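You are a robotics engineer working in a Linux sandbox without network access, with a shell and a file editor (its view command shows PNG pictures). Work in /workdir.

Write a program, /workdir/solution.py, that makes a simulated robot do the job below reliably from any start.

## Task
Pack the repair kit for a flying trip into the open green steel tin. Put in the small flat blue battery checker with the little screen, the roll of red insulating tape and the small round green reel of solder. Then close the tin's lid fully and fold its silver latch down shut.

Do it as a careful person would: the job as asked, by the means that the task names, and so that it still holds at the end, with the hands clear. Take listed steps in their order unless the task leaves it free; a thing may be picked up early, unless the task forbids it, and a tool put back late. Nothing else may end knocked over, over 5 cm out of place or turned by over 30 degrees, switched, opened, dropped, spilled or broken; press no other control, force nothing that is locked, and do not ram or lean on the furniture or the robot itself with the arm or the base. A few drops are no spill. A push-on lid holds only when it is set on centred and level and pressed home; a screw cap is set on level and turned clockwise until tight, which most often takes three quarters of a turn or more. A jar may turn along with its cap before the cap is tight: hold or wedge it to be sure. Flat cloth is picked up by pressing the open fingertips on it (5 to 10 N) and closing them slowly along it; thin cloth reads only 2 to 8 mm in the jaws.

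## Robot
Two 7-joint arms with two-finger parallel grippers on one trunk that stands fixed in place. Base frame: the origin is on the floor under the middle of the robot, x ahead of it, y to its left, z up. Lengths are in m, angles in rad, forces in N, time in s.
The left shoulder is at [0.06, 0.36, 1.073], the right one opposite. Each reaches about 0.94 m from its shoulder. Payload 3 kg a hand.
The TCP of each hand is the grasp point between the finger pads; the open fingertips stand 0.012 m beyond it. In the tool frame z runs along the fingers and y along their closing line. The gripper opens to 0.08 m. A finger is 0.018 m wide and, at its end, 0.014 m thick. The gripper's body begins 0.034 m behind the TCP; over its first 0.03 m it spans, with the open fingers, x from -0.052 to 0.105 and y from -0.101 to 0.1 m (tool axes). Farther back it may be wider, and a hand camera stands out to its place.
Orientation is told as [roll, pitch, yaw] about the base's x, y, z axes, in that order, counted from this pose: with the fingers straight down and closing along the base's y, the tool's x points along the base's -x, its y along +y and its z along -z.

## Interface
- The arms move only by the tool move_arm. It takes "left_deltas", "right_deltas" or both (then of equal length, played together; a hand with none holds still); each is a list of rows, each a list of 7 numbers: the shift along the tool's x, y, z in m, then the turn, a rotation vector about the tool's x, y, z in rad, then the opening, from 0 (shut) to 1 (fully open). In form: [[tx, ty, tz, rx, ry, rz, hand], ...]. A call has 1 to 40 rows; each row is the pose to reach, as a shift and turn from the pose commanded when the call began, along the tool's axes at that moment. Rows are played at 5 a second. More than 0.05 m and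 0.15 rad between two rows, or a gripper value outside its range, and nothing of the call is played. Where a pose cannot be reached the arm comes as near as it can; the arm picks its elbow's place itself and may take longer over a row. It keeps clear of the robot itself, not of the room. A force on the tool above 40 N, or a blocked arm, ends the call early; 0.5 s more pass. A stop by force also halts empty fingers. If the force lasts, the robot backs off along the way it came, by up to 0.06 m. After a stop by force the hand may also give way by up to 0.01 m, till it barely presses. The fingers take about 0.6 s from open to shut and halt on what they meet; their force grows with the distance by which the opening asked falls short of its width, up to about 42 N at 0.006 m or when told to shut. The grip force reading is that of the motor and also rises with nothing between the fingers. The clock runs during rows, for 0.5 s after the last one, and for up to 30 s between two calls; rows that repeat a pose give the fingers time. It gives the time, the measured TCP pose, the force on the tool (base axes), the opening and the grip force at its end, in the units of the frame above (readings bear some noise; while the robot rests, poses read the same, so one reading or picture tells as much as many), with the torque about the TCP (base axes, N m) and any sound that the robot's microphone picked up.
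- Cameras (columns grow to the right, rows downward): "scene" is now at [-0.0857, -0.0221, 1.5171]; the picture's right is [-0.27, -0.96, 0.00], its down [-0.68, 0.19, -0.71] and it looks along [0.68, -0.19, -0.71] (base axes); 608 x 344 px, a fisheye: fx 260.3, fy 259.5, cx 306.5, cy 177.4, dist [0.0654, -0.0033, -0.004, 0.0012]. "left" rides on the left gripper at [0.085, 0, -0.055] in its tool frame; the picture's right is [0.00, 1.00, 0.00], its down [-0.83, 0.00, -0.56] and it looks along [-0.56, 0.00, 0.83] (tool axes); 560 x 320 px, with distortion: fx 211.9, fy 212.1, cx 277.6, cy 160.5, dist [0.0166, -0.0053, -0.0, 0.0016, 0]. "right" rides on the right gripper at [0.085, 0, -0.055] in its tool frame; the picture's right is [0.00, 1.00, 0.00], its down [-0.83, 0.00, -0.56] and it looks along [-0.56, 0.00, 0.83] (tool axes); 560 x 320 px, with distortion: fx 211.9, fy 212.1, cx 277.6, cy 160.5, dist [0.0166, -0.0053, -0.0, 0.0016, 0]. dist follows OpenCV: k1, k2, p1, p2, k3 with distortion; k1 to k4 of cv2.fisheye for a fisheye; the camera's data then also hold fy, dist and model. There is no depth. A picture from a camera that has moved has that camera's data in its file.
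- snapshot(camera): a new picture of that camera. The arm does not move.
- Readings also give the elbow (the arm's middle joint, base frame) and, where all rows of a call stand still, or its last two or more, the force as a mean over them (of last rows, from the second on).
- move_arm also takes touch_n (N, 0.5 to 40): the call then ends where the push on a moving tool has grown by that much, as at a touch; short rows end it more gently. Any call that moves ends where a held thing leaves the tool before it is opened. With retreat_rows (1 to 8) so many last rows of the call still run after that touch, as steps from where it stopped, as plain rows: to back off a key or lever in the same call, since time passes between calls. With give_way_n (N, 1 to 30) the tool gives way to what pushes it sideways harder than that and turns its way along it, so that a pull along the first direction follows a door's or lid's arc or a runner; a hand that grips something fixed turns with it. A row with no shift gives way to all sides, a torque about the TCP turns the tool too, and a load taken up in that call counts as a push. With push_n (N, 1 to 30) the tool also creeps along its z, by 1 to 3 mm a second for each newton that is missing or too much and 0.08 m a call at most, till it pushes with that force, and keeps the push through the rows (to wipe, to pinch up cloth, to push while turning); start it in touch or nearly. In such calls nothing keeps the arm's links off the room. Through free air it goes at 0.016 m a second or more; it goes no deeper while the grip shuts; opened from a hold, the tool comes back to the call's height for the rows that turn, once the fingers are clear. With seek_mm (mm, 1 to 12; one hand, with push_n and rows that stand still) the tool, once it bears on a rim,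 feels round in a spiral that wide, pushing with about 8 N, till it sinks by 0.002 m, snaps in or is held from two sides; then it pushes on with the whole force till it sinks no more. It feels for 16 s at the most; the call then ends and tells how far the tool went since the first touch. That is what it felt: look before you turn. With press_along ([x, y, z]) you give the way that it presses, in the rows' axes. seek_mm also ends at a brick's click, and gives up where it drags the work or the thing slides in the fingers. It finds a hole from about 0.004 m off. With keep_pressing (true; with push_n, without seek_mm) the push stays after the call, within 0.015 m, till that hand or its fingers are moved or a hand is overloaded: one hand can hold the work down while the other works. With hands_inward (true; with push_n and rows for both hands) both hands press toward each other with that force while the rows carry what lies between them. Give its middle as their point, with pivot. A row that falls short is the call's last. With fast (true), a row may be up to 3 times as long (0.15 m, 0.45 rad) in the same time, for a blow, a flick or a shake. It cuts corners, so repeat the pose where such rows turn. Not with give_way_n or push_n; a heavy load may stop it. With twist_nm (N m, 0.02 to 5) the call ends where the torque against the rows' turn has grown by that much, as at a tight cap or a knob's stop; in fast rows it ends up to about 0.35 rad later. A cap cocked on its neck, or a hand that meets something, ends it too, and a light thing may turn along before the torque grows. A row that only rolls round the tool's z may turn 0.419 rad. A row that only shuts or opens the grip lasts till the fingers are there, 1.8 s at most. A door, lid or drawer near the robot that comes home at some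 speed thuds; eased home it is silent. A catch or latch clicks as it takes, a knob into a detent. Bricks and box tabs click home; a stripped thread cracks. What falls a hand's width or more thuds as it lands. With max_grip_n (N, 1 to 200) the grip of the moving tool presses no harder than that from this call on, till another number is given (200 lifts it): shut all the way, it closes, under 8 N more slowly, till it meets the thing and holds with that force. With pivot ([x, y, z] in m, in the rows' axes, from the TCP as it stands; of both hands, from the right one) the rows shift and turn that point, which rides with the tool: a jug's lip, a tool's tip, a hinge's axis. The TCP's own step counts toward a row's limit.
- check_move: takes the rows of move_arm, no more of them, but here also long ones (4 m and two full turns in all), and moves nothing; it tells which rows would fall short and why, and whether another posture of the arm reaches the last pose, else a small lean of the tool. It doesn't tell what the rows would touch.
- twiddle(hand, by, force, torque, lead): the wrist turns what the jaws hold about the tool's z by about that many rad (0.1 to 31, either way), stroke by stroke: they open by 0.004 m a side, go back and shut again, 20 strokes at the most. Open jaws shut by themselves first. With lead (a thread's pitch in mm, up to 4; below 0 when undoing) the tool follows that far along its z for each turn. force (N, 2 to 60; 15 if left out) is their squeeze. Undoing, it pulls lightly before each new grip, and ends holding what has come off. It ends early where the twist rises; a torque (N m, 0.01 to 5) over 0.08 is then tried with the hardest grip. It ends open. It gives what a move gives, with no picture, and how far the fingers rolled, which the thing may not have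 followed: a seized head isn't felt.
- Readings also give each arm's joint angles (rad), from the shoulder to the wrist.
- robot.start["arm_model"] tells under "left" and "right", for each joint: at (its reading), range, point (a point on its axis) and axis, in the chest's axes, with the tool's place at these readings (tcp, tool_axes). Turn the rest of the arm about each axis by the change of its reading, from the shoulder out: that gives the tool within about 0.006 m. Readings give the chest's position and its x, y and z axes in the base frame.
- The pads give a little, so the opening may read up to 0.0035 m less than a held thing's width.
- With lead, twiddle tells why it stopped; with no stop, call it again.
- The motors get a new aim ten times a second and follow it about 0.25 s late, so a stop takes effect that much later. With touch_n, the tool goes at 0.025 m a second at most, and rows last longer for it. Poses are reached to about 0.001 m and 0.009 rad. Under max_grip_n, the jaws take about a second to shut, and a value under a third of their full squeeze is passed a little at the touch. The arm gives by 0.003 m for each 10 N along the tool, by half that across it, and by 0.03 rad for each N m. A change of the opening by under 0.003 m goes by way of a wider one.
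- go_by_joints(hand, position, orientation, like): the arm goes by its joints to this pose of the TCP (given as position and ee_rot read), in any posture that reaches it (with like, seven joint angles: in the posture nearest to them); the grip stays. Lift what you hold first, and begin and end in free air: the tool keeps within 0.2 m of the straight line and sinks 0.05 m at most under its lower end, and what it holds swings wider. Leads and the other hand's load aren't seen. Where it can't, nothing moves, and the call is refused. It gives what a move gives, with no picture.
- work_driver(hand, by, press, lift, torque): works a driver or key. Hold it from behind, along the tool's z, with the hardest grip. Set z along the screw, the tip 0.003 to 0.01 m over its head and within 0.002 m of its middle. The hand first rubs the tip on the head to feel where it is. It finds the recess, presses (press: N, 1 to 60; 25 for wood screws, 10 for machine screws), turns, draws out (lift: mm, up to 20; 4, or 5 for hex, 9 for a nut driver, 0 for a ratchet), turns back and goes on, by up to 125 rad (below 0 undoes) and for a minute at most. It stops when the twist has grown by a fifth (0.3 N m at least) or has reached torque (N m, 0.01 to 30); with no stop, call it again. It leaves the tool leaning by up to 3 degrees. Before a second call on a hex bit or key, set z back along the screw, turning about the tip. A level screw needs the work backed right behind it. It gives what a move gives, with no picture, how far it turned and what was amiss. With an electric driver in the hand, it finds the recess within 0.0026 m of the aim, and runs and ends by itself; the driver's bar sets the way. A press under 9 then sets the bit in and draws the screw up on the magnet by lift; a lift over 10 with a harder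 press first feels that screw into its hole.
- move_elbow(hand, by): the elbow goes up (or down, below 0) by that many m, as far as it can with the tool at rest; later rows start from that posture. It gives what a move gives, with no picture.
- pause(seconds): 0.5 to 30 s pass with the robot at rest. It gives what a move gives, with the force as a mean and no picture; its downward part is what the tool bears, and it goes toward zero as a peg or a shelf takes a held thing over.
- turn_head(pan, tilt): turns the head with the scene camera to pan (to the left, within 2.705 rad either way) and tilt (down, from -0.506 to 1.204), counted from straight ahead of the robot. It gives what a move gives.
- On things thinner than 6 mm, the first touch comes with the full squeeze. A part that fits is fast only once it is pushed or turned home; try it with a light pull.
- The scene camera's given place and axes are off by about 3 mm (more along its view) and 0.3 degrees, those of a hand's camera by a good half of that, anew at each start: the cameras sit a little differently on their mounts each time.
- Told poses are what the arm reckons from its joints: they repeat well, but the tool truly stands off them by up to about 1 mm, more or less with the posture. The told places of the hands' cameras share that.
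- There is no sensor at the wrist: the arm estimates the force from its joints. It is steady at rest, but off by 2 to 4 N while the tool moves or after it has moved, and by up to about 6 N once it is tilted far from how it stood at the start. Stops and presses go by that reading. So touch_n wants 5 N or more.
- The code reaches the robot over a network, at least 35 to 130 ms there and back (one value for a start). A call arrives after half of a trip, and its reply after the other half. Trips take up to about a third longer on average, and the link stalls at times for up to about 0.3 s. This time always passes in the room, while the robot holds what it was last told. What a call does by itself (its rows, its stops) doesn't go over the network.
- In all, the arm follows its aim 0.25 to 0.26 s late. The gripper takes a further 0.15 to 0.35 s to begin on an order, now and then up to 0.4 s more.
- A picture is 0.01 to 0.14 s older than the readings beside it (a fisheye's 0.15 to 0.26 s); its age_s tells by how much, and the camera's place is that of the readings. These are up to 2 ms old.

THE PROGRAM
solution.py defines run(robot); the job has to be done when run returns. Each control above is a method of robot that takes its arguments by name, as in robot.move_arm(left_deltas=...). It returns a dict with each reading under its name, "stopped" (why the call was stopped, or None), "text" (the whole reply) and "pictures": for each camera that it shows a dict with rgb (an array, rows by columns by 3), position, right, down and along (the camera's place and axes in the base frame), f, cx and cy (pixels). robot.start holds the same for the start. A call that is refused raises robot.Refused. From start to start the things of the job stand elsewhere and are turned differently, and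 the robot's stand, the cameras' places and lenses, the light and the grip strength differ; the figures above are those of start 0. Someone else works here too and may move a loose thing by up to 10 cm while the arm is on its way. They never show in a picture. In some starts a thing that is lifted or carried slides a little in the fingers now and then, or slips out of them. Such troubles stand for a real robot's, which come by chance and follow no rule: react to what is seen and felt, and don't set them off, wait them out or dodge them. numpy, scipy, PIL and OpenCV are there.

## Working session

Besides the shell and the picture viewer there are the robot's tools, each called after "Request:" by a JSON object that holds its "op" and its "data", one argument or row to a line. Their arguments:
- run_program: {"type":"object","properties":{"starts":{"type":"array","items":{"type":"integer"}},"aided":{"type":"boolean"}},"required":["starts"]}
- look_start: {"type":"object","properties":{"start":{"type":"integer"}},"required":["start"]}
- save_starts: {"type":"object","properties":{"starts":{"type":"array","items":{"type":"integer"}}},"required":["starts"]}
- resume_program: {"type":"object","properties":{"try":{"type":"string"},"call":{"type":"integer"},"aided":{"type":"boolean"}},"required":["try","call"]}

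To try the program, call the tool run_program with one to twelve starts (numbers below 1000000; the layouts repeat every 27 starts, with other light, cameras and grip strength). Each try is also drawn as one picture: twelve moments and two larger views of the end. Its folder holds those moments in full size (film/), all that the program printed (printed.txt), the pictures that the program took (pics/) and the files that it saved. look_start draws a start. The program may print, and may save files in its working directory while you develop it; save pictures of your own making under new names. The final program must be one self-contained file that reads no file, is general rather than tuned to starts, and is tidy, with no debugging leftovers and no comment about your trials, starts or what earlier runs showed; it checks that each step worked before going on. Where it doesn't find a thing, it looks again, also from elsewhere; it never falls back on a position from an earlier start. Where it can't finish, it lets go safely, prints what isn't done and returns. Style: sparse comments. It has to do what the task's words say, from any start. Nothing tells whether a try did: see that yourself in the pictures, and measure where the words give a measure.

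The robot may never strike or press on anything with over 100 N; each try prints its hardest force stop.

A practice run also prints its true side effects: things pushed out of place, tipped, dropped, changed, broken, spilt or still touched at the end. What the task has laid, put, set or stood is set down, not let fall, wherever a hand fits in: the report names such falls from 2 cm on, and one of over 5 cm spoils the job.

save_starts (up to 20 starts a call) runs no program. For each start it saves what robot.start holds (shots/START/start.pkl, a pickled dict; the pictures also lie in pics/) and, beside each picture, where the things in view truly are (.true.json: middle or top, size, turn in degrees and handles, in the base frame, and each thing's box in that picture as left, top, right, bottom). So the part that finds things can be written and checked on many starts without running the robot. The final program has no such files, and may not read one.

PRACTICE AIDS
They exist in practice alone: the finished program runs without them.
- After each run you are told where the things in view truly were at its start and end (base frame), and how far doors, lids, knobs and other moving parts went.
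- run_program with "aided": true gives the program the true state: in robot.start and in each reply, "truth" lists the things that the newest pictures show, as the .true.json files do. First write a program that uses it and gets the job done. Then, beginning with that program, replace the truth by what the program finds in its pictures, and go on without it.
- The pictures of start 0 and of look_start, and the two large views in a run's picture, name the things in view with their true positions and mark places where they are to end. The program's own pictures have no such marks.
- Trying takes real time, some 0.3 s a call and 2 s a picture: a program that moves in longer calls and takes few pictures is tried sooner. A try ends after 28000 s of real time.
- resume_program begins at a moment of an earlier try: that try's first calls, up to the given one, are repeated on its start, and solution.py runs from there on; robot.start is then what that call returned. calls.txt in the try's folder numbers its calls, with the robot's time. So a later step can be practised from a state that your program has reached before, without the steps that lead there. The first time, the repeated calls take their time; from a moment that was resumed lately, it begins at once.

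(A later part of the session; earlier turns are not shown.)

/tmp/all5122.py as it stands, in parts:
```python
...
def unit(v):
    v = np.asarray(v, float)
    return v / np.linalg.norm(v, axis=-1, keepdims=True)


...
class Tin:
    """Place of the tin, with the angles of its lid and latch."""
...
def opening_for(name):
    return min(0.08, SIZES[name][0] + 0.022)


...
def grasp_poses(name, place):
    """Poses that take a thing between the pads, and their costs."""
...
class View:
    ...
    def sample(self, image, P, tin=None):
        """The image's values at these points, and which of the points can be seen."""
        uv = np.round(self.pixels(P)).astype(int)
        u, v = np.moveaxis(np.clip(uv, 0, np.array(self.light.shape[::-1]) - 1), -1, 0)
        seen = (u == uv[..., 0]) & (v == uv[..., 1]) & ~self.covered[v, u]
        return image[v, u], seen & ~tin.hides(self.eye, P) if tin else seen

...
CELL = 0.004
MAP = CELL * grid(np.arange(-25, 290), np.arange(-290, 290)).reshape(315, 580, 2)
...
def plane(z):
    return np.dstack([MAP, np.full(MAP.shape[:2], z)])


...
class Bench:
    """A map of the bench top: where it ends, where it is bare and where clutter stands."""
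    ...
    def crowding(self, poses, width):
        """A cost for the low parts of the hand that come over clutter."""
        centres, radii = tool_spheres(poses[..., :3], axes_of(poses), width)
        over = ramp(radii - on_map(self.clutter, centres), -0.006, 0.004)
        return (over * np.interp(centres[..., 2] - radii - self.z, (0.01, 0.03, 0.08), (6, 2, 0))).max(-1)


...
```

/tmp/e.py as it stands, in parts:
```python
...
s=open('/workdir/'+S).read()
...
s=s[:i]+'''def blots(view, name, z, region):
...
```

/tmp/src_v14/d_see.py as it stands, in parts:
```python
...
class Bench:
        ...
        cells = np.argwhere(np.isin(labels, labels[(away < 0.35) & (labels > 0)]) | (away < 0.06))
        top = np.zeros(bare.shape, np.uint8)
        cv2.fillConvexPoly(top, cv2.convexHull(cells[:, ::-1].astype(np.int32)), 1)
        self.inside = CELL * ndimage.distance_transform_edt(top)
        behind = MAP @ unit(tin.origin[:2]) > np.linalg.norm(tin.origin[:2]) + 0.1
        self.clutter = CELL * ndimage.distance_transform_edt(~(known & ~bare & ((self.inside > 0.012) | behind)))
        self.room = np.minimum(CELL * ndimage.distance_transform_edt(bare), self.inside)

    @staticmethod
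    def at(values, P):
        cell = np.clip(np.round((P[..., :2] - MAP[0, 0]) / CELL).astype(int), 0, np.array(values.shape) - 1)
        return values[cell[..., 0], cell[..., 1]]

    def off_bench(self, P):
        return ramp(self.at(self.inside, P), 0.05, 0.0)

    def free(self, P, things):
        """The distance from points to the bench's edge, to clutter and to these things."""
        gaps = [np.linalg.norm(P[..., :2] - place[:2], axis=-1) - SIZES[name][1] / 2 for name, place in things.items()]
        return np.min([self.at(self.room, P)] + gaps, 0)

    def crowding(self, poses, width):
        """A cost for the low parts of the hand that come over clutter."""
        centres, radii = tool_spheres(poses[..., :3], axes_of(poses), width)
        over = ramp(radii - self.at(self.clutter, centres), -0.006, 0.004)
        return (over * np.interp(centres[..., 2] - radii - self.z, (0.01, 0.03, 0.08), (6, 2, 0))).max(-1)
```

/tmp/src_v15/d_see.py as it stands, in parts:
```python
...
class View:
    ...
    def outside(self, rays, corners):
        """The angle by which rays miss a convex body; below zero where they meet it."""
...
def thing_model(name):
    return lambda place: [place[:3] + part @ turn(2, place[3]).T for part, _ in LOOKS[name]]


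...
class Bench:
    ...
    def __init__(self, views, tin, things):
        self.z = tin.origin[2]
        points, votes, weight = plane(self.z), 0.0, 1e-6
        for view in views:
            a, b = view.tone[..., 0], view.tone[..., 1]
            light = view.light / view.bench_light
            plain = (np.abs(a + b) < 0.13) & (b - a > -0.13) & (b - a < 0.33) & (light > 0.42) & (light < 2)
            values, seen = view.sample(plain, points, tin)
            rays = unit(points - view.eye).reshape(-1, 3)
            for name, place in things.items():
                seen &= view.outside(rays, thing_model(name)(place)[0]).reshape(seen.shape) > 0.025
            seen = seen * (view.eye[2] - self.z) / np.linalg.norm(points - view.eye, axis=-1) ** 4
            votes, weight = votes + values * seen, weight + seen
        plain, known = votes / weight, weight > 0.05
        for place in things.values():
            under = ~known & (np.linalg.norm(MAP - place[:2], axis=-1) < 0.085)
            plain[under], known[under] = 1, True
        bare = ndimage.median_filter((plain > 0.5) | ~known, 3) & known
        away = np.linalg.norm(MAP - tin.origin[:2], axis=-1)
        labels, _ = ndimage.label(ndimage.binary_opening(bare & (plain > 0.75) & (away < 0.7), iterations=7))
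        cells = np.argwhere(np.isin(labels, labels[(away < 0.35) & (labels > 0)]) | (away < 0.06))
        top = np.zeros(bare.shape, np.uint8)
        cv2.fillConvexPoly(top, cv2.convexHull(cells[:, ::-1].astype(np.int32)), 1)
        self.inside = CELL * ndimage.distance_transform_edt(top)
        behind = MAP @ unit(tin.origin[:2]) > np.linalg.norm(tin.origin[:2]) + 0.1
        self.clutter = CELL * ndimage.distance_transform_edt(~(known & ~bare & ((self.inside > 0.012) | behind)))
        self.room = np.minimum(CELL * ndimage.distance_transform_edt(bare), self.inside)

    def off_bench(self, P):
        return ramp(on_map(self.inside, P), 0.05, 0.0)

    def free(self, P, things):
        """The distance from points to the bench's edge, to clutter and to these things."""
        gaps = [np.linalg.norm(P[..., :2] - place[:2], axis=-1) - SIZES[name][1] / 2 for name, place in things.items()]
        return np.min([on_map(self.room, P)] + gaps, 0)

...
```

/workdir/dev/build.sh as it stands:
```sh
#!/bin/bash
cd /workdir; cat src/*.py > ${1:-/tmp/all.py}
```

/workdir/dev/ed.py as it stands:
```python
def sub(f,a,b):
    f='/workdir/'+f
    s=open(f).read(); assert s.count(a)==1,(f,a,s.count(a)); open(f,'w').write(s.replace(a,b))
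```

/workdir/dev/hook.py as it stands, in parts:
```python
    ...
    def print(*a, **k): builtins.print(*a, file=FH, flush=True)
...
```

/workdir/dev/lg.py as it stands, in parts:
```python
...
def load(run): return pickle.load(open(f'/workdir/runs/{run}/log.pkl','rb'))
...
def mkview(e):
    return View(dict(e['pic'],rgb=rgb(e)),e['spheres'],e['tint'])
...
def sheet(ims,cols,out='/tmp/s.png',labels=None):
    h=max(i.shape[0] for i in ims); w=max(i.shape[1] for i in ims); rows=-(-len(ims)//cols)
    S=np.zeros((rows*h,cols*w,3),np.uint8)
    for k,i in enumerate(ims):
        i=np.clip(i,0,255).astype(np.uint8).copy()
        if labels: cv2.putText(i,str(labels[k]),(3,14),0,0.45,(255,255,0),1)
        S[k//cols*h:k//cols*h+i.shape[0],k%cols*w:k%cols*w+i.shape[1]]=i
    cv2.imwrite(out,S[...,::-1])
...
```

```bash
cd /workdir && grep -v "park" runs/018_start74/dev.log | sed -n '12,120p' | cut -c1-200
```

```text
    view#5 scene tint=[ 0.18 -0.23]
    fit_tin n=6 m=0.92 [0.702 0.016 0.9   2.214 1.71 ] err(tin xyz)=[-1.3 -0.1 -0.5] -1.1 lid=98.0 latch=100.0
    fit_tin n=6 m=0.92 [0.701 0.016 0.9   2.215 1.71 ] err(tin xyz)=[-1.2  0.2  0. ] -1.1 lid=98.0 latch=100.0
    fit_checker n=6 m=0.87 [0.737 0.375 0.9   3.202] err=[ 2.7 -0.6] +0 true=[0.734, 0.376, 0.913]
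    fit_tape n=6 m=0.99 [ 0.675 -0.243  0.9    0.   ] err=[ 0.3 -1.3] +0 true=[0.675, -0.242, 0.909]
    fit_reel n=6 m=0.96 [ 0.737 -0.342  0.9    0.   ] err=[-1.1 -0.7] +0 true=[0.738, -0.341, 0.911]
  > choose ['checker'] sim=6 real=25
    plan left c=6.2 fall=0.031 drop=0.003 grasp=[  0.  30. 273.] goal=[-0.003  0.002  0.073] [  4. -21. 217.] hops=2 spot=None
  > take ['checker'] sim=6 real=29
      16.9 go_b left dq=0.05  p=[0.5019, 0.4475, 1.3228] r=[7.0, 9.0, -23.0] F=[1.5, 1.5, -0.1] w=0.08  
      18.3 go_b left dq=0.01  p=[0.6512, 0.3957, 1.1882] r=[8.0, 20.0, -51.0] F=[1.0, 1.8, -0.5] w=0.08  
      19.8 go_b left dq=0.02  p=[0.7411, 0.2954, 1.0051] r=[-0.0, 30.0, -87.0] F=[1.5, 2.6, 1.0] w=0.08  
    view#6 left tint=[ 0.03 -0.02]
    fit_checker n=1 m=1.00 [0.735 0.374 0.9   3.197] err=[ 0.6 -2.4] +0 true=[0.734, 0.376, 0.913]
    fit_checker n=1 m=1.00 [0.735 0.374 0.9   3.197] err=[ 0.6 -2.4] +0 true=[0.734, 0.376, 0.913]
      23.5 move left rows=12 {'touch_n': 8} p=[0.7378, 0.3191, 0.9609] r=[0.0, 30.0, -87.0] F=[0.7, 0.7, 2.1] w=0.08  
    view#7 left tint=[ 0.03 -0.02]
    upright checker None 
Trouble: the checker is not to be seen where it was.
  > recover [] sim=24 real=46
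      25.8 move left rows=4  p=[0.7411, 0.2954, 1.0047] r=[0.0, 30.0, -87.0] F=[0.3, 1.0, 0.3] w=0.08  
  > search ['checker'] sim=26 real=47
      28.0 go_b left dq=0.06  p=[0.6504, 0.3971, 1.1877] r=[8.0, 21.0, -51.0] F=[2.9, 2.2, 0.3] w=0.08  
      29.4 go_b left dq=0.02  p=[0.5016, 0.4488, 1.3226] r=[7.0, 8.0, -23.0] F=[2.4, 0.7, -0.6] w=0.08  
      31.6 go_b left dq=0.02  p=[0.3313, 0.4393, 1.3994] r=[0.0, 0.0, -0.0] F=[2.7, 1.4, -0.5] w=0.08  
    view#8 scene tint=[ 0.19 -0.26]
    view#9 left tint=[ 0.04 -0.04]
    view#10 right tint=[ 0.04 -0.05]
    fit_tin n=3 m=0.92 [0.701 0.017 0.9   2.212 1.71 ] err(tin xyz)=[-0.6 -0.1  0. ] -1.3 lid=98.0 latch=100.0
    fit_checker n=3 m=0.32 [0.826 0.328 0.9   3.196] err=[ 7.6 -0.2] -1 true=[0.818, 0.328, 0.913]
    upright checker None 
    upright checker (array([ 0.80342088,  0.33164261,  0.9       , -0.01654771]), np.float64(0.062)) err=[-14.6   3.6] +175 true=[0.818, 0.328, 0.913]
  > view_of [] sim=32 real=58
      37.0 go_b left dq=0.01  p=[0.5893, 0.4378, 1.2897] r=[11.0, 7.0, -64.0] F=[0.0, 0.8, 0.2] w=0.08  
      39.0 go_b left dq=0.03  p=[0.769, 0.3026, 1.0946] r=[-0.0, 25.0, -140.0] F=[1.0, -0.1, 1.2] w=0.08  
    view#11 left tint=[ 0.04 -0.02]
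    fit_checker n=1 m=0.99 [0.816 0.325 0.9   3.204] err=[-1.8 -2.8] -0 true=[0.818, 0.328, 0.913]
  > choose ['checker'] sim=39 real=66
    plan left c=8.1 fall=0.031 drop=0.003 grasp=[ 0. 30. 94.] goal=[-0.003  0.002  0.073] [  4. -21. 217.] hops=2 spot=None
  > take ['checker'] sim=39 real=69
      45.3 go_b left dq=0.03  p=[0.7917, 0.358, 1.0341] r=[-0.0, -6.0, -21.0] F=[1.6, 0.3, -0.7] w=0.08  
      48.4 go_b left dq=0.04  p=[0.8105, 0.4052, 1.0051] r=[0.0, 30.0, 94.0] F=[0.3, 0.7, 0.2] w=0.08  
    view#12 left tint=[ 0.02 -0.01]
    fit_checker n=1 m=1.00 [0.816 0.33  0.9   3.205] err=[-2.2  1.7] -0 true=[0.818, 0.328, 0.913]
    fit_checker n=1 m=1.00 [0.816 0.33  0.9   3.205] err=[-2.2  1.7] -0 true=[0.818, 0.328, 0.913]
      52.2 move left rows=12 {'touch_n': 8} p=[0.8119, 0.3843, 0.9613] r=[0.0, 30.0, 94.0] F=[1.1, 0.4, -0.6] w=0.08  
    view#13 left tint=[ 0.02 -0.01]
    fit_checker n=1 m=0.97 [0.816 0.33  0.9   3.202] err=[-1.9  1.6] -1 true=[0.818, 0.328, 0.913]
    fit_checker n=1 m=0.97 [0.816 0.33  0.9   3.202] err=[-1.9  1.6] -1 true=[0.818, 0.328, 0.913]
      55.7 move left rows=13 {'touch_n': 8} p=[0.8138, 0.3675, 0.9323] r=[-1.0, 30.0, 94.0] F=[0.4, -0.1, -0.6] w=0.08 stopped in row 11 (left hand): the force on the tool changed 
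Trouble: the fingers met something on the way to the checker.
  > recover [] sim=56 real=89
      58.0 move left rows=5  p=[0.8119, 0.4047, 1.0034] r=[1.0, 30.0, 93.0] F=[0.5, 0.9, 0.1] w=0.08  
  > search ['checker'] sim=58 real=92
      59.6 go_b left dq=0.06  p=[0.7009, 0.425, 1.2005] r=[-10.0, 16.0, 56.0] F=[0.5, -0.6, 0.0] w=0.08  
      61.2 go_b left dq=0.08  p=[0.5305, 0.4385, 1.3382] r=[-7.0, 3.0, 26.0] F=[2.1, 0.6, -1.1] w=0.08  
      62.8 go_b left dq=0.02  p=[0.3296, 0.4398, 1.3993] r=[-0.0, -0.0, 0.0] F=[2.4, 1.8, 0.7] w=0.08  
    view#14 scene tint=[ 0.23 -0.32]
    view#15 left tint=[ 0.04 -0.04]
    view#16 right tint=[ 0.04 -0.05]
    fit_tin n=3 m=0.91 [0.701 0.017 0.9   2.214 1.71 ] err(tin xyz)=[-0.3 -0.2  0. ] -1.1 lid=98.0 latch=100.0
    fit_checker n=3 m=0.30 [0.825 0.328 0.9   3.198] err=[ 7.  -0.3] -1 true=[0.818, 0.328, 0.913]
    fit_checker n=3 m=0.30 [0.825 0.328 0.9   3.198] err=[ 7.  -0.3] -1 true=[0.818, 0.328, 0.913]
    upright checker None 
    upright checker (array([ 0.80225287,  0.33202811,  0.9       , -0.01957105]), np.float64(0.062)) err=[-15.7   4. ] +175 true=[0.818, 0.328, 0.913]
  > view_of [] sim=63 real=104
      68.5 go_b left dq=0.01  p=[0.5869, 0.4379, 1.2903] r=[11.0, 7.0, -64.0] F=[2.3, 1.7, 0.6] w=0.08  
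      70.5 go_b left dq=0.02  p=[0.7675, 0.3029, 1.094] r=[-0.0, 25.0, -140.0] F=[1.8, 0.9, 0.2] w=0.08  
    view#17 left tint=[ 0.04 -0.02]
    fit_checker n=1 m=0.99 [0.816 0.325 0.9   3.204] err=[-1.5 -2.8] -0 true=[0.818, 0.328, 0.913]
  > choose ['checker'] sim=70 real=114
    plan left c=7.8 fall=0.002 drop=0.002 grasp=[ 0.  0. 94.] goal=[ 0.14 -0.23  0.02] [ 0.  0. 37.] hops=1 spot=[0.80098472 0.2670328  0.9        2.21429499]
  > take ['checker'] sim=70 real=126
      86.4 go_b left dq=0.01  p=[0.7978, 0.3222, 1.0587] r=[12.0, -4.0, -22.0] F=[1.2, 1.5, 0.3] w=0.08  
      89.8 go_b left dq=0.03  p=[0.8159, 0.3257, 1.0183] r=[0.0, 0.0, 94.0] F=[2.0, 1.3, 0.5] w=0.08  
    view#18 left tint=[ 0.03 -0.02]
    fit_checker n=1 m=0.93 [0.816 0.331 0.9   3.203] err=[-1.9  2.9] -0 true=[0.818, 0.328, 0.913]
    fit_checker n=1 m=0.93 [0.816 0.331 0.9   3.203] err=[-1.9  2.9] -0 true=[0.818, 0.328, 0.913]
      93.7 move left rows=12 {'touch_n': 8} p=[0.8156, 0.3315, 0.9679] r=[-0.0, 0.0, 94.0] F=[2.2, 1.6, -0.4] w=0.08  
    view#19 left tint=[ 0.02 -0.01]
    fit_checker n=1 m=0.85 [0.816 0.331 0.9   3.203] err=[-1.9  2.5] -0 true=[0.818, 0.328, 0.913]
    fit_checker n=1 m=0.85 [0.816 0.331 0.9   3.203] err=[-1.9  2.5] -0 true=[0.818, 0.328, 0.913]
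      97.5 move left rows=13 {'touch_n': 8} p=[0.8158, 0.3308, 0.9296] r=[-0.0, 0.0, 94.0] F=[1.9, 0.2, 0.9] w=0.0799 stopped in row 12 (left hand): the force on the tool changed 
Trouble: the fingers met something on the way to the checker.
  > recover [] sim=98 real=154
      99.8 move left rows=5  p=[0.8178, 0.3244, 1.0176] r=[0.0, 0.0, 94.0] F=[1.5, 1.6, -0.4] w=0.08  
  > search ['checker'] sim=100 real=156
      101.7 go_b left dq=0.00  p=[0.7039, 0.405, 1.2142] r=[-1.0, 2.0, 63.0] F=[0.3, 0.4, -0.2] w=0.08  
      103.3 go_b left dq=0.08  p=[0.5278, 0.4465, 1.3454] r=[-2.0, 1.0, 31.0] F=[1.3, 1.2, -0.6] w=0.08  
      105.0 go_b left dq=0.02  p=[0.3299, 0.4397, 1.4] r=[-0.0, -0.0, -0.0] F=[2.0, 1.6, -1.1] w=0.08  
    view#20 scene tint=[ 0.24 -0.35]
    view#21 left tint=[ 0.04 -0.04]
    view#22 right tint=[ 0.05 -0.05]
    fit_tin n=3 m=0.91 [0.701 0.017 0.9   2.214 1.71 ] err(tin xyz)=[-0.4 -0.4  0. ] -1.1 lid=98.0 latch=100.0
    fit_checker n=3 m=0.25 [0.825 0.328 0.9   3.195] err=[6.8 0.1] -1 true=[0.818, 0.328, 0.913]
    fit_checker n=3 m=0.25 [0.825 0.328 0.9   3.195] err=[6.8 0.1] -1 true=[0.818, 0.328, 0.913]
    upright checker None 
    upright checker None 
    upright checker None 
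  > view_of [] sim=105 real=166
      110.0 go_b left dq=0.01  p=[0.5946, 0.4379, 1.2929] r=[11.0, 7.0, -64.0] F=[0.9, -0.3, -0.6] w=0.08  
      112.7 go_b left dq=0.06  p=[0.7813, 0.3022, 1.0943] r=[-0.0, 25.0, -140.0] F=[1.1, 0.6, -0.3] w=0.08  
    view#23 left tint=[ 0.04 -0.02]
    fit_checker n=1 m=0.99 [0.816 0.325 0.9   3.205] err=[-1.5 -2.5] -0 true=[0.818, 0.328, 0.913]
  > choose ['checker'] sim=113 real=175
    plan left c=7.8 fall=0.002 drop=0.002 grasp=[  0.   0. 274.] goal=[ 0.14 -0.23  0.02] [  0.   0. 217.] hops=1 spot=[0.80117266 0.2671035  0.9        2.21415415]
  > take ['checker'] sim=113 real=188
      125.9 go_b left dq=0.01  p=[0.8157, 0.3263, 1.0185] r=[0.0, 0.0, -86.0] F=[3.1, 2.9, 0.0] w=0.08  
    view#24 left tint=[ 0.02 -0.01]
```

```bash
cd /workdir && python3 dev/lg.py 2 018_start74:6,7,11,13,18,19
```

```text
(no output)
```

View /tmp/s.png

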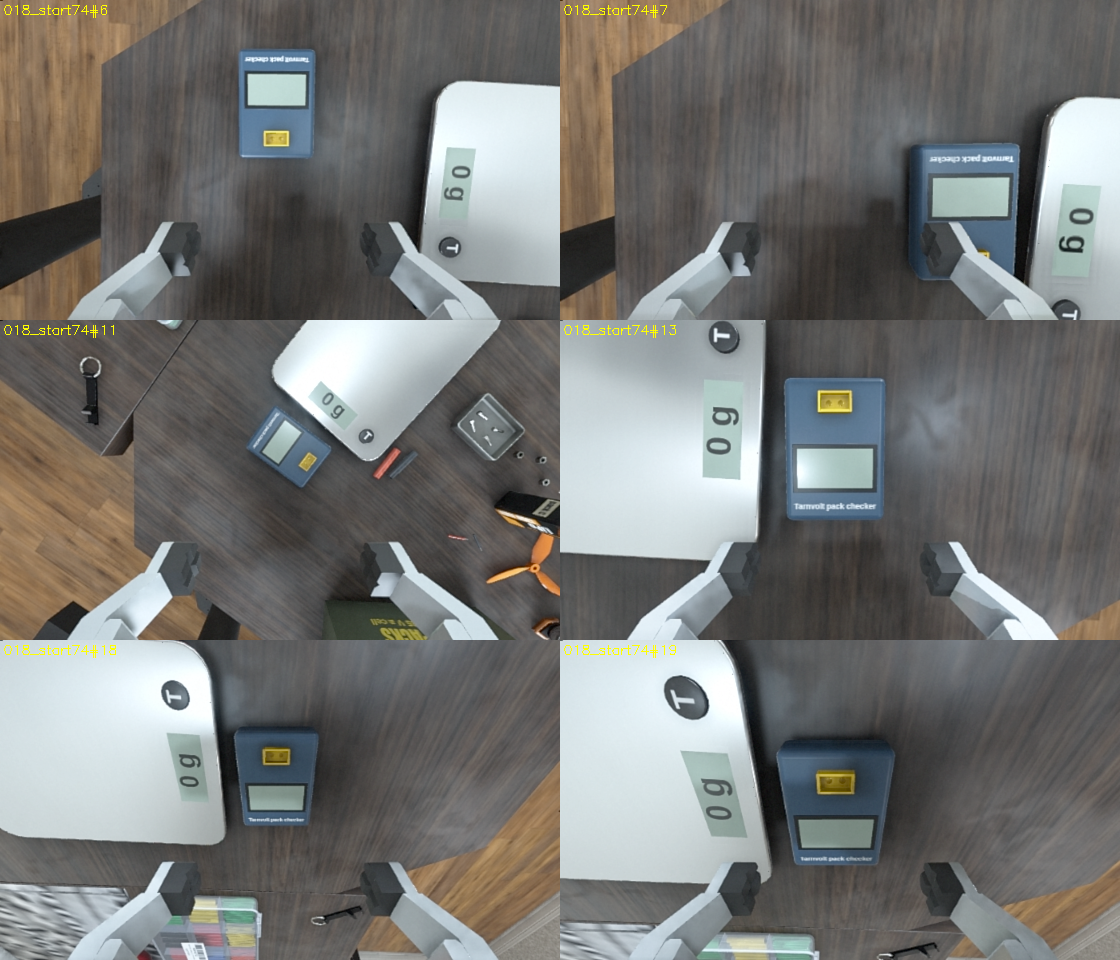

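```bash
cd /workdir && cat dev/lg.py | head -40; cat > /tmp/t1.py <<'E'
exec(open('/workdir/dev/lg.py').read().split("if __name__")[0])
L=load('018_start74'); V=[mkview(e) for e in L[:6]]; tin=Tin(*L[6]['tin']); th=L[6]['things']
B=Bench(V,tin,th)
place=np.array([0.816,0.33,0.9,3.203])
poses,cost=grasp_poses('checker',place); c=B.crowding(poses,0.08)
for p,x in list(zip(poses,c))[:42]: print(p[:2].round(3),np.degrees(p[3:]).round(),round(x,2),end=' | ')
img=np.dstack([(B.clutter==0)*200,(B.inside>0)*80,np.clip(B.room*2000,0,255)]).astype(np.uint8)
cell=((place[:2]-MAP[0,0])/CELL).astype(int); img[cell[0]-1:cell[0]+2,cell[1]-1:cell[1]+2]=255
im,_=V[5].sample(V[5].rgb,plane(0.9)); im2,_=V[3].sample(V[3].rgb,plane(0.9))
out=np.vstack([a[130:290,150:450][::-1,::-1] for a in (img,im.astype(np.uint8),im2.astype(np.uint8))])
cv2.imwrite('/tmp/s.png',cv2.resize(out[...,::-1],None,fx=2.5,fy=2.5,interpolation=0))
E
python3 /tmp/t1.py
```

```text
import sys,pickle,time,os,glob; sys.path.insert(0,'/workdir/dev')
os.system('/workdir/dev/build.sh /tmp/all%d.py'%os.getpid()); exec(compile(open('/tmp/all%d.py'%os.getpid()).read(),'/tmp/all%d.py'%os.getpid(),'exec'))
np.set_printoptions(suppress=True,linewidth=200,precision=3)
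NM={'checker':'pack checker','tape':'insulating tape','reel':'solder reel'}
def load(run): return pickle.load(open(f'/workdir/runs/{run}/log.pkl','rb'))
def rgb(e): return cv2.imdecode(e['pic']['rgb'],1)
def mkview(e):
    return View(dict(e['pic'],rgb=rgb(e)),e['spheres'],e['tint'])
def true_tin(e):
    t=e['truth']['steel battery tin']; l=e['truth'].get('battery tin lid',{}).get('now',98)
    return Tin(*(np.array([*t['centre'][:2],0.9])+turn(2,rad(t['yaw']))@[0,0.003,0]),rad(t['yaw']),rad(l))
def true_place(e,n):
    t=e['truth'][NM[n]]; return np.array([*t['centre'][:2],0.9,rad(t['yaw'])])
def sheet(ims,cols,out='/tmp/s.png',labels=None):
    h=max(i.shape[0] for i in ims); w=max(i.shape[1] for i in ims); rows=-(-len(ims)//cols)
    S=np.zeros((rows*h,cols*w,3),np.uint8)
    for k,i in enumerate(ims):
        i=np.clip(i,0,255).astype(np.uint8).copy()
        if labels: cv2.putText(i,str(labels[k]),(3,14),0,0.45,(255,255,0),1)
        S[k//cols*h:k//cols*h+i.shape[0],k%cols*w:k%cols*w+i.shape[1]]=i
    cv2.imwrite(out,S[...,::-1])
if __name__=='__main__':
    ims=[];lab=[]
    for a in sys.argv[2:]:
        r,ks=a.split(':'); L=load(r)
        for k in ks.split(','): ims.append(255*(rgb(L[int(k)])/255)**0.7); lab.append(f'{r}#{k}')
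    sheet(ims,int(sys.argv[1]),labels=lab)
[0.814 0.36 ] [  0. -20.  82.] 1.47 | [0.814 0.36 ] [  0. -10.  82.] 1.27 | [0.814 0.36 ] [ 0.  0. 82.] 1.12 | [0.814 0.36 ] [ 0. 10. 82.] 1.27 | [0.814 0.36 ] [ 0. 20. 82.] 1.47 | [0.814 0.36 ] [ 0. 30. 82.] 1.72 | [0.814 0.36 ] [ 0. 38. 82.] 1.95 | [0.815 0.352] [  0. -20.  82.] 1.47 | [0.815 0.352] [  0. -10.  82.] 1.27 | [0.815 0.352] [ 0.  0. 82.] 1.12 | [0.815 0.352] [ 0. 10. 82.] 1.27 | [0.815 0.352] [ 0. 20. 82.] 1.47 | [0.815 0.352] [ 0. 30. 82.] 1.72 | [0.815 0.352] [ 0. 38. 82.] 1.95 | [0.816 0.338] [  0. -20.  82.] 1.47 | [0.816 0.338] [  0. -10.  82.] 1.27 | [0.816 0.338] [ 0.  0. 82.] 1.12 | [0.816 0.338] [ 0. 10. 82.] 1.27 | [0.816 0.338] [ 0. 20. 82.] 1.47 | [0.816 0.338] [ 0. 30. 82.] 1.72 | [0.816 0.338] [ 0. 38. 82.] 1.95 | [0.816 0.33 ] [  0. -20.  82.] 1.47 | [0.816 0.33 ] [  0. -10.  82.] 1.27 | [0.816 0.33 ] [ 0.  0. 82.] 1.12 | [0.816 0.33 ] [ 0. 10. 82.] 1.27 | [0.816 0.33 ] [ 0. 20. 82.] 1.47 | [0.816 0.33 ] [ 0. 30. 82.] 1.72 | [0.816 0.33 ] [ 0. 38. 82.] 1.95 | [0.817 0.318] [  0. -20.  82.] 1.47 | [0.817 0.318] [  0. -10.  82.] 1.27 | [0.817 0.318] [ 0.  0. 82.] 1.12 | [0.817 0.318] [ 0. 10. 82.] 1.27 | [0.817 0.318] [ 0. 20. 82.] 1.47 | [0.817 0.318] [ 0. 30. 82.] 1.72 | [0.817 0.318] [ 0. 38. 82.] 1.95 | [0.818 0.305] [  0. -20.  82.] 1.47 | [0.818 0.305] [  0. -10.  82.] 1.27 | [0.818 0.305] [ 0.  0. 82.] 1.12 | [0.818 0.305] [ 0. 10. 82.] 1.27 | [0.818 0.305] [ 0. 20. 82.] 1.47 | [0.818 0.305] [ 0. 30. 82.] 1.72 | [0.818 0.305] [ 0. 38. 82.] 1.95 | 
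```

View /tmp/s.png

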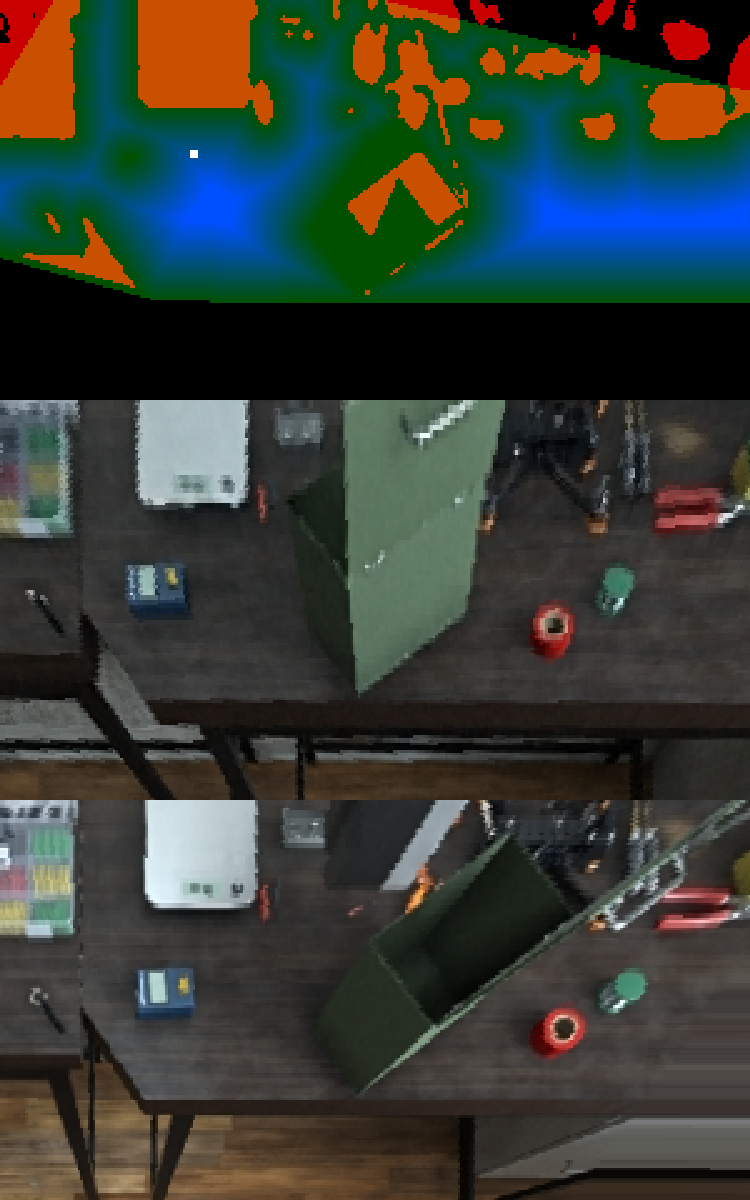

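```bash
cd /workdir && python3 - <<'E'
exec(open('dev/ed.py').read())
s=open('src/d_see.py').read()
a=s.index('''        self.z = tin.origin[2]
        points, votes'''); b=s.index('''        away = np.linalg.norm(MAP - tin.origin[:2], axis=-1)''')
s=s[:a]+'''        self.z = tin.origin[2]
        plain, known = self._plainness(views, tin, things, plane(self.z))
        # The top of a thing shows behind its true place, so look a little above the bench as well.
        over = self._plainness(views, tin, things, plane(self.z + 0.02))
        bare, clear = (ndimage.median_filter((values > 0.5) | ~seen, 3) for values, seen in ((plain, known), over))
        bare &= known
'''+s[b:]
s=s.replace('''        behind = MAP @ unit(tin.origin[:2]) > np.linalg.norm(tin.origin[:2]) + 0.1
''','''        behind = MAP @ unit(tin.origin[:2]) > np.linalg.norm(tin.origin[:2]) + 0.1
        bare &= clear
''')
s=s.replace('''    def off_bench(self, P):''','''    @staticmethod
    def _plainness(views, tin, things, points):
        """How far the views show the bench's own colour at the points, and where they can tell."""
        votes, weight = 0.0, 1e-6
        for view in views:
            a, b = view.tone[..., 0], view.tone[..., 1]
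            light = view.light / view.bench_light
            plain = (np.abs(a + b) < 0.13) & (b - a > -0.13) & (b - a < 0.33) & (light > 0.42) & (light < 2)
            values, seen = view.sample(plain, points, tin)
            rays = unit(points - view.eye).reshape(-1, 3)
            for name, place in things.items():
                seen &= view.outside(rays, thing_model(name)(place)[0]).reshape(seen.shape) > 0.025
            seen = seen * (view.eye[2] - points[..., 2]) / np.linalg.norm(points - view.eye, axis=-1) ** 4
            votes, weight = votes + values * seen, weight + seen
        plain, known = votes / weight, weight > 0.05
        for place in things.values():
            under = ~known & (np.linalg.norm(MAP - place[:2], axis=-1) < 0.085)
            plain[under], known[under] = 1, True
        return plain, known

    def off_bench(self, P):''')
open('src/d_see.py','w').write(s)
E
cat > /tmp/t2.py <<'E'
exec(open('/workdir/dev/lg.py').read().split("if __name__")[0])
from multiprocessing import Pool
def one(r):
    L=load(r); k=[i for i,e in enumerate(L) if e['tin'] is not None][0]
    V=[mkview(e) for e in L[:k]]; tin=Tin(*L[k]['tin']); th=L[k]['things']
    B=Bench(V,tin,th); out=r
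    for n,p in th.items():
        poses,cost=grasp_poses(n,p); c=B.crowding(poses,opening_for(n)); out+=f' {n} {c.min():.1f}/{np.median(c):.1f}/{c.max():.1f} room {B.free(p[:3],{}):.3f}'
    if r=='018_start74':
        poses,cost=grasp_poses('checker',np.array([0.816,0.33,0.9,3.203])); c=B.crowding(poses,0.08); out+=f' moved {c.min():.1f}'
    img=np.dstack([(B.clutter==0)*200,(B.inside>0)*80,np.clip(B.room*2000,0,255)]).astype(np.uint8)
    for p in th.values():
        cell=((p[:2]-MAP[0,0])/CELL).astype(int); img[cell[0]-1:cell[0]+2,cell[1]-1:cell[1]+2]=255
    return out,img[130:290,130:450][::-1,::-1]
R=['018_start74']+[r.split('/')[-2] for r in sorted(glob.glob('/workdir/runs/01[67]_start*/log.pkl'))]
with Pool(2) as P: O=P.map(one,R)
for o,_ in O: print(o)
sheet([i for _,i in O][:24],4,labels=R)
E
OMP_NUM_THREADS=1 python3 /tmp/t2.py
```

```text
018_start74 checker 0.0/0.0/2.6 room 0.086 tape 0.0/0.0/3.0 room 0.104 reel 0.0/0.5/2.2 room 0.085 moved 6.0
016_start10 checker 0.0/0.0/0.0 room 0.064 tape 0.0/1.5/3.3 room 0.062 reel 0.0/0.0/0.0 room 0.084
016_start11 checker 0.0/3.6/6.0 room 0.049 tape 0.0/0.0/3.0 room 0.105 reel 0.0/0.7/2.5 room 0.072
016_start13 checker 0.0/1.1/4.8 room 0.070 tape 0.0/0.0/0.0 room 0.060 reel 0.0/0.0/0.0 room 0.084
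016_start14 checker 0.0/0.0/0.0 room 0.080 tape 0.0/0.0/0.0 room 0.092 reel 0.0/1.2/2.5 room 0.064
016_start15 checker 0.0/0.1/2.9 room 0.068 tape 0.0/0.0/3.0 room 0.120 reel 0.0/1.7/5.6 room 0.048
016_start18 checker 0.4/3.2/6.0 room 0.056 tape 0.0/0.0/3.0 room 0.116 reel 0.0/0.0/2.2 room 0.089
016_start19 checker 0.0/0.0/2.6 room 0.088 tape 0.0/1.2/3.3 room 0.076 reel 0.0/0.4/2.2 room 0.080
016_start21 checker 0.0/0.0/2.6 room 0.048 tape 0.0/2.3/5.2 room 0.057 reel 0.0/0.0/0.0 room 0.084
016_start23 checker 0.0/0.0/1.9 room 0.064 tape 0.0/0.0/0.0 room 0.092 reel 0.0/1.9/6.0 room 0.048
016_start25 checker 0.0/0.0/2.6 room 0.088 tape 0.0/2.5/6.0 room 0.048 reel 0.0/1.7/5.6 room 0.048
016_start6 checker 0.0/1.1/2.6 room 0.084 tape 0.0/0.0/3.0 room 0.111 reel 0.0/0.0/0.8 room 0.116
016_start9 checker 0.0/0.0/1.9 room 0.088 tape 0.0/2.2/6.0 room 0.048 reel 0.0/0.9/2.5 room 0.073
017_start54 checker 0.0/0.0/2.6 room 0.088 tape 0.0/0.0/0.0 room 0.064 reel 0.0/3.3/6.0 room 0.046
017_start57 checker 0.7/1.5/4.8 room 0.072 tape 0.0/0.0/3.0 room 0.047 reel 0.0/0.9/3.1 room 0.057
017_start58 checker 0.0/0.0/2.9 room 0.064 tape 0.0/0.0/3.0 room 0.120 reel 0.0/1.3/4.4 room 0.050
017_start61 checker 0.0/0.0/2.6 room 0.085 tape 0.0/0.0/3.0 room 0.123 reel 0.0/0.0/2.2 room 0.041
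017_start62 checker 0.0/0.0/2.6 room 0.084 tape 0.0/0.0/3.0 room 0.109 reel 0.0/1.7/6.0 room 0.043
017_start66 checker 0.0/0.0/0.4 room 0.092 tape 0.0/4.8/6.0 room 0.049 reel 0.0/1.4/4.4 room 0.052
017_start70 checker 0.0/0.0/0.0 room 0.056 tape 0.0/1.2/3.0 room 0.079 reel 0.0/1.4/6.0 room 0.039
017_start71 checker 0.0/0.0/1.6 room 0.061 tape 0.0/1.3/3.3 room 0.063 reel 0.0/1.2/4.1 room 0.054
017_start74 checker 0.0/0.0/2.6 room 0.086 tape 0.0/0.0/3.0 room 0.104 reel 0.0/0.5/2.2 room 0.085
017_start76 checker 0.0/0.0/0.0 room 0.096 tape 0.0/0.0/0.4 room 0.112 reel 0.0/0.0/0.0 room 0.068
017_start78 checker 0.0/1.1/1.9 room 0.082 tape 0.0/0.0/0.0 room 0.068 reel 0.0/0.0/0.0 room 0.100
017_start80 checker 0.0/0.0/2.6 room 0.087 tape 1.2/3.4/5.6 room 0.054 reel 0.6/1.9/6.0 room 0.037
```

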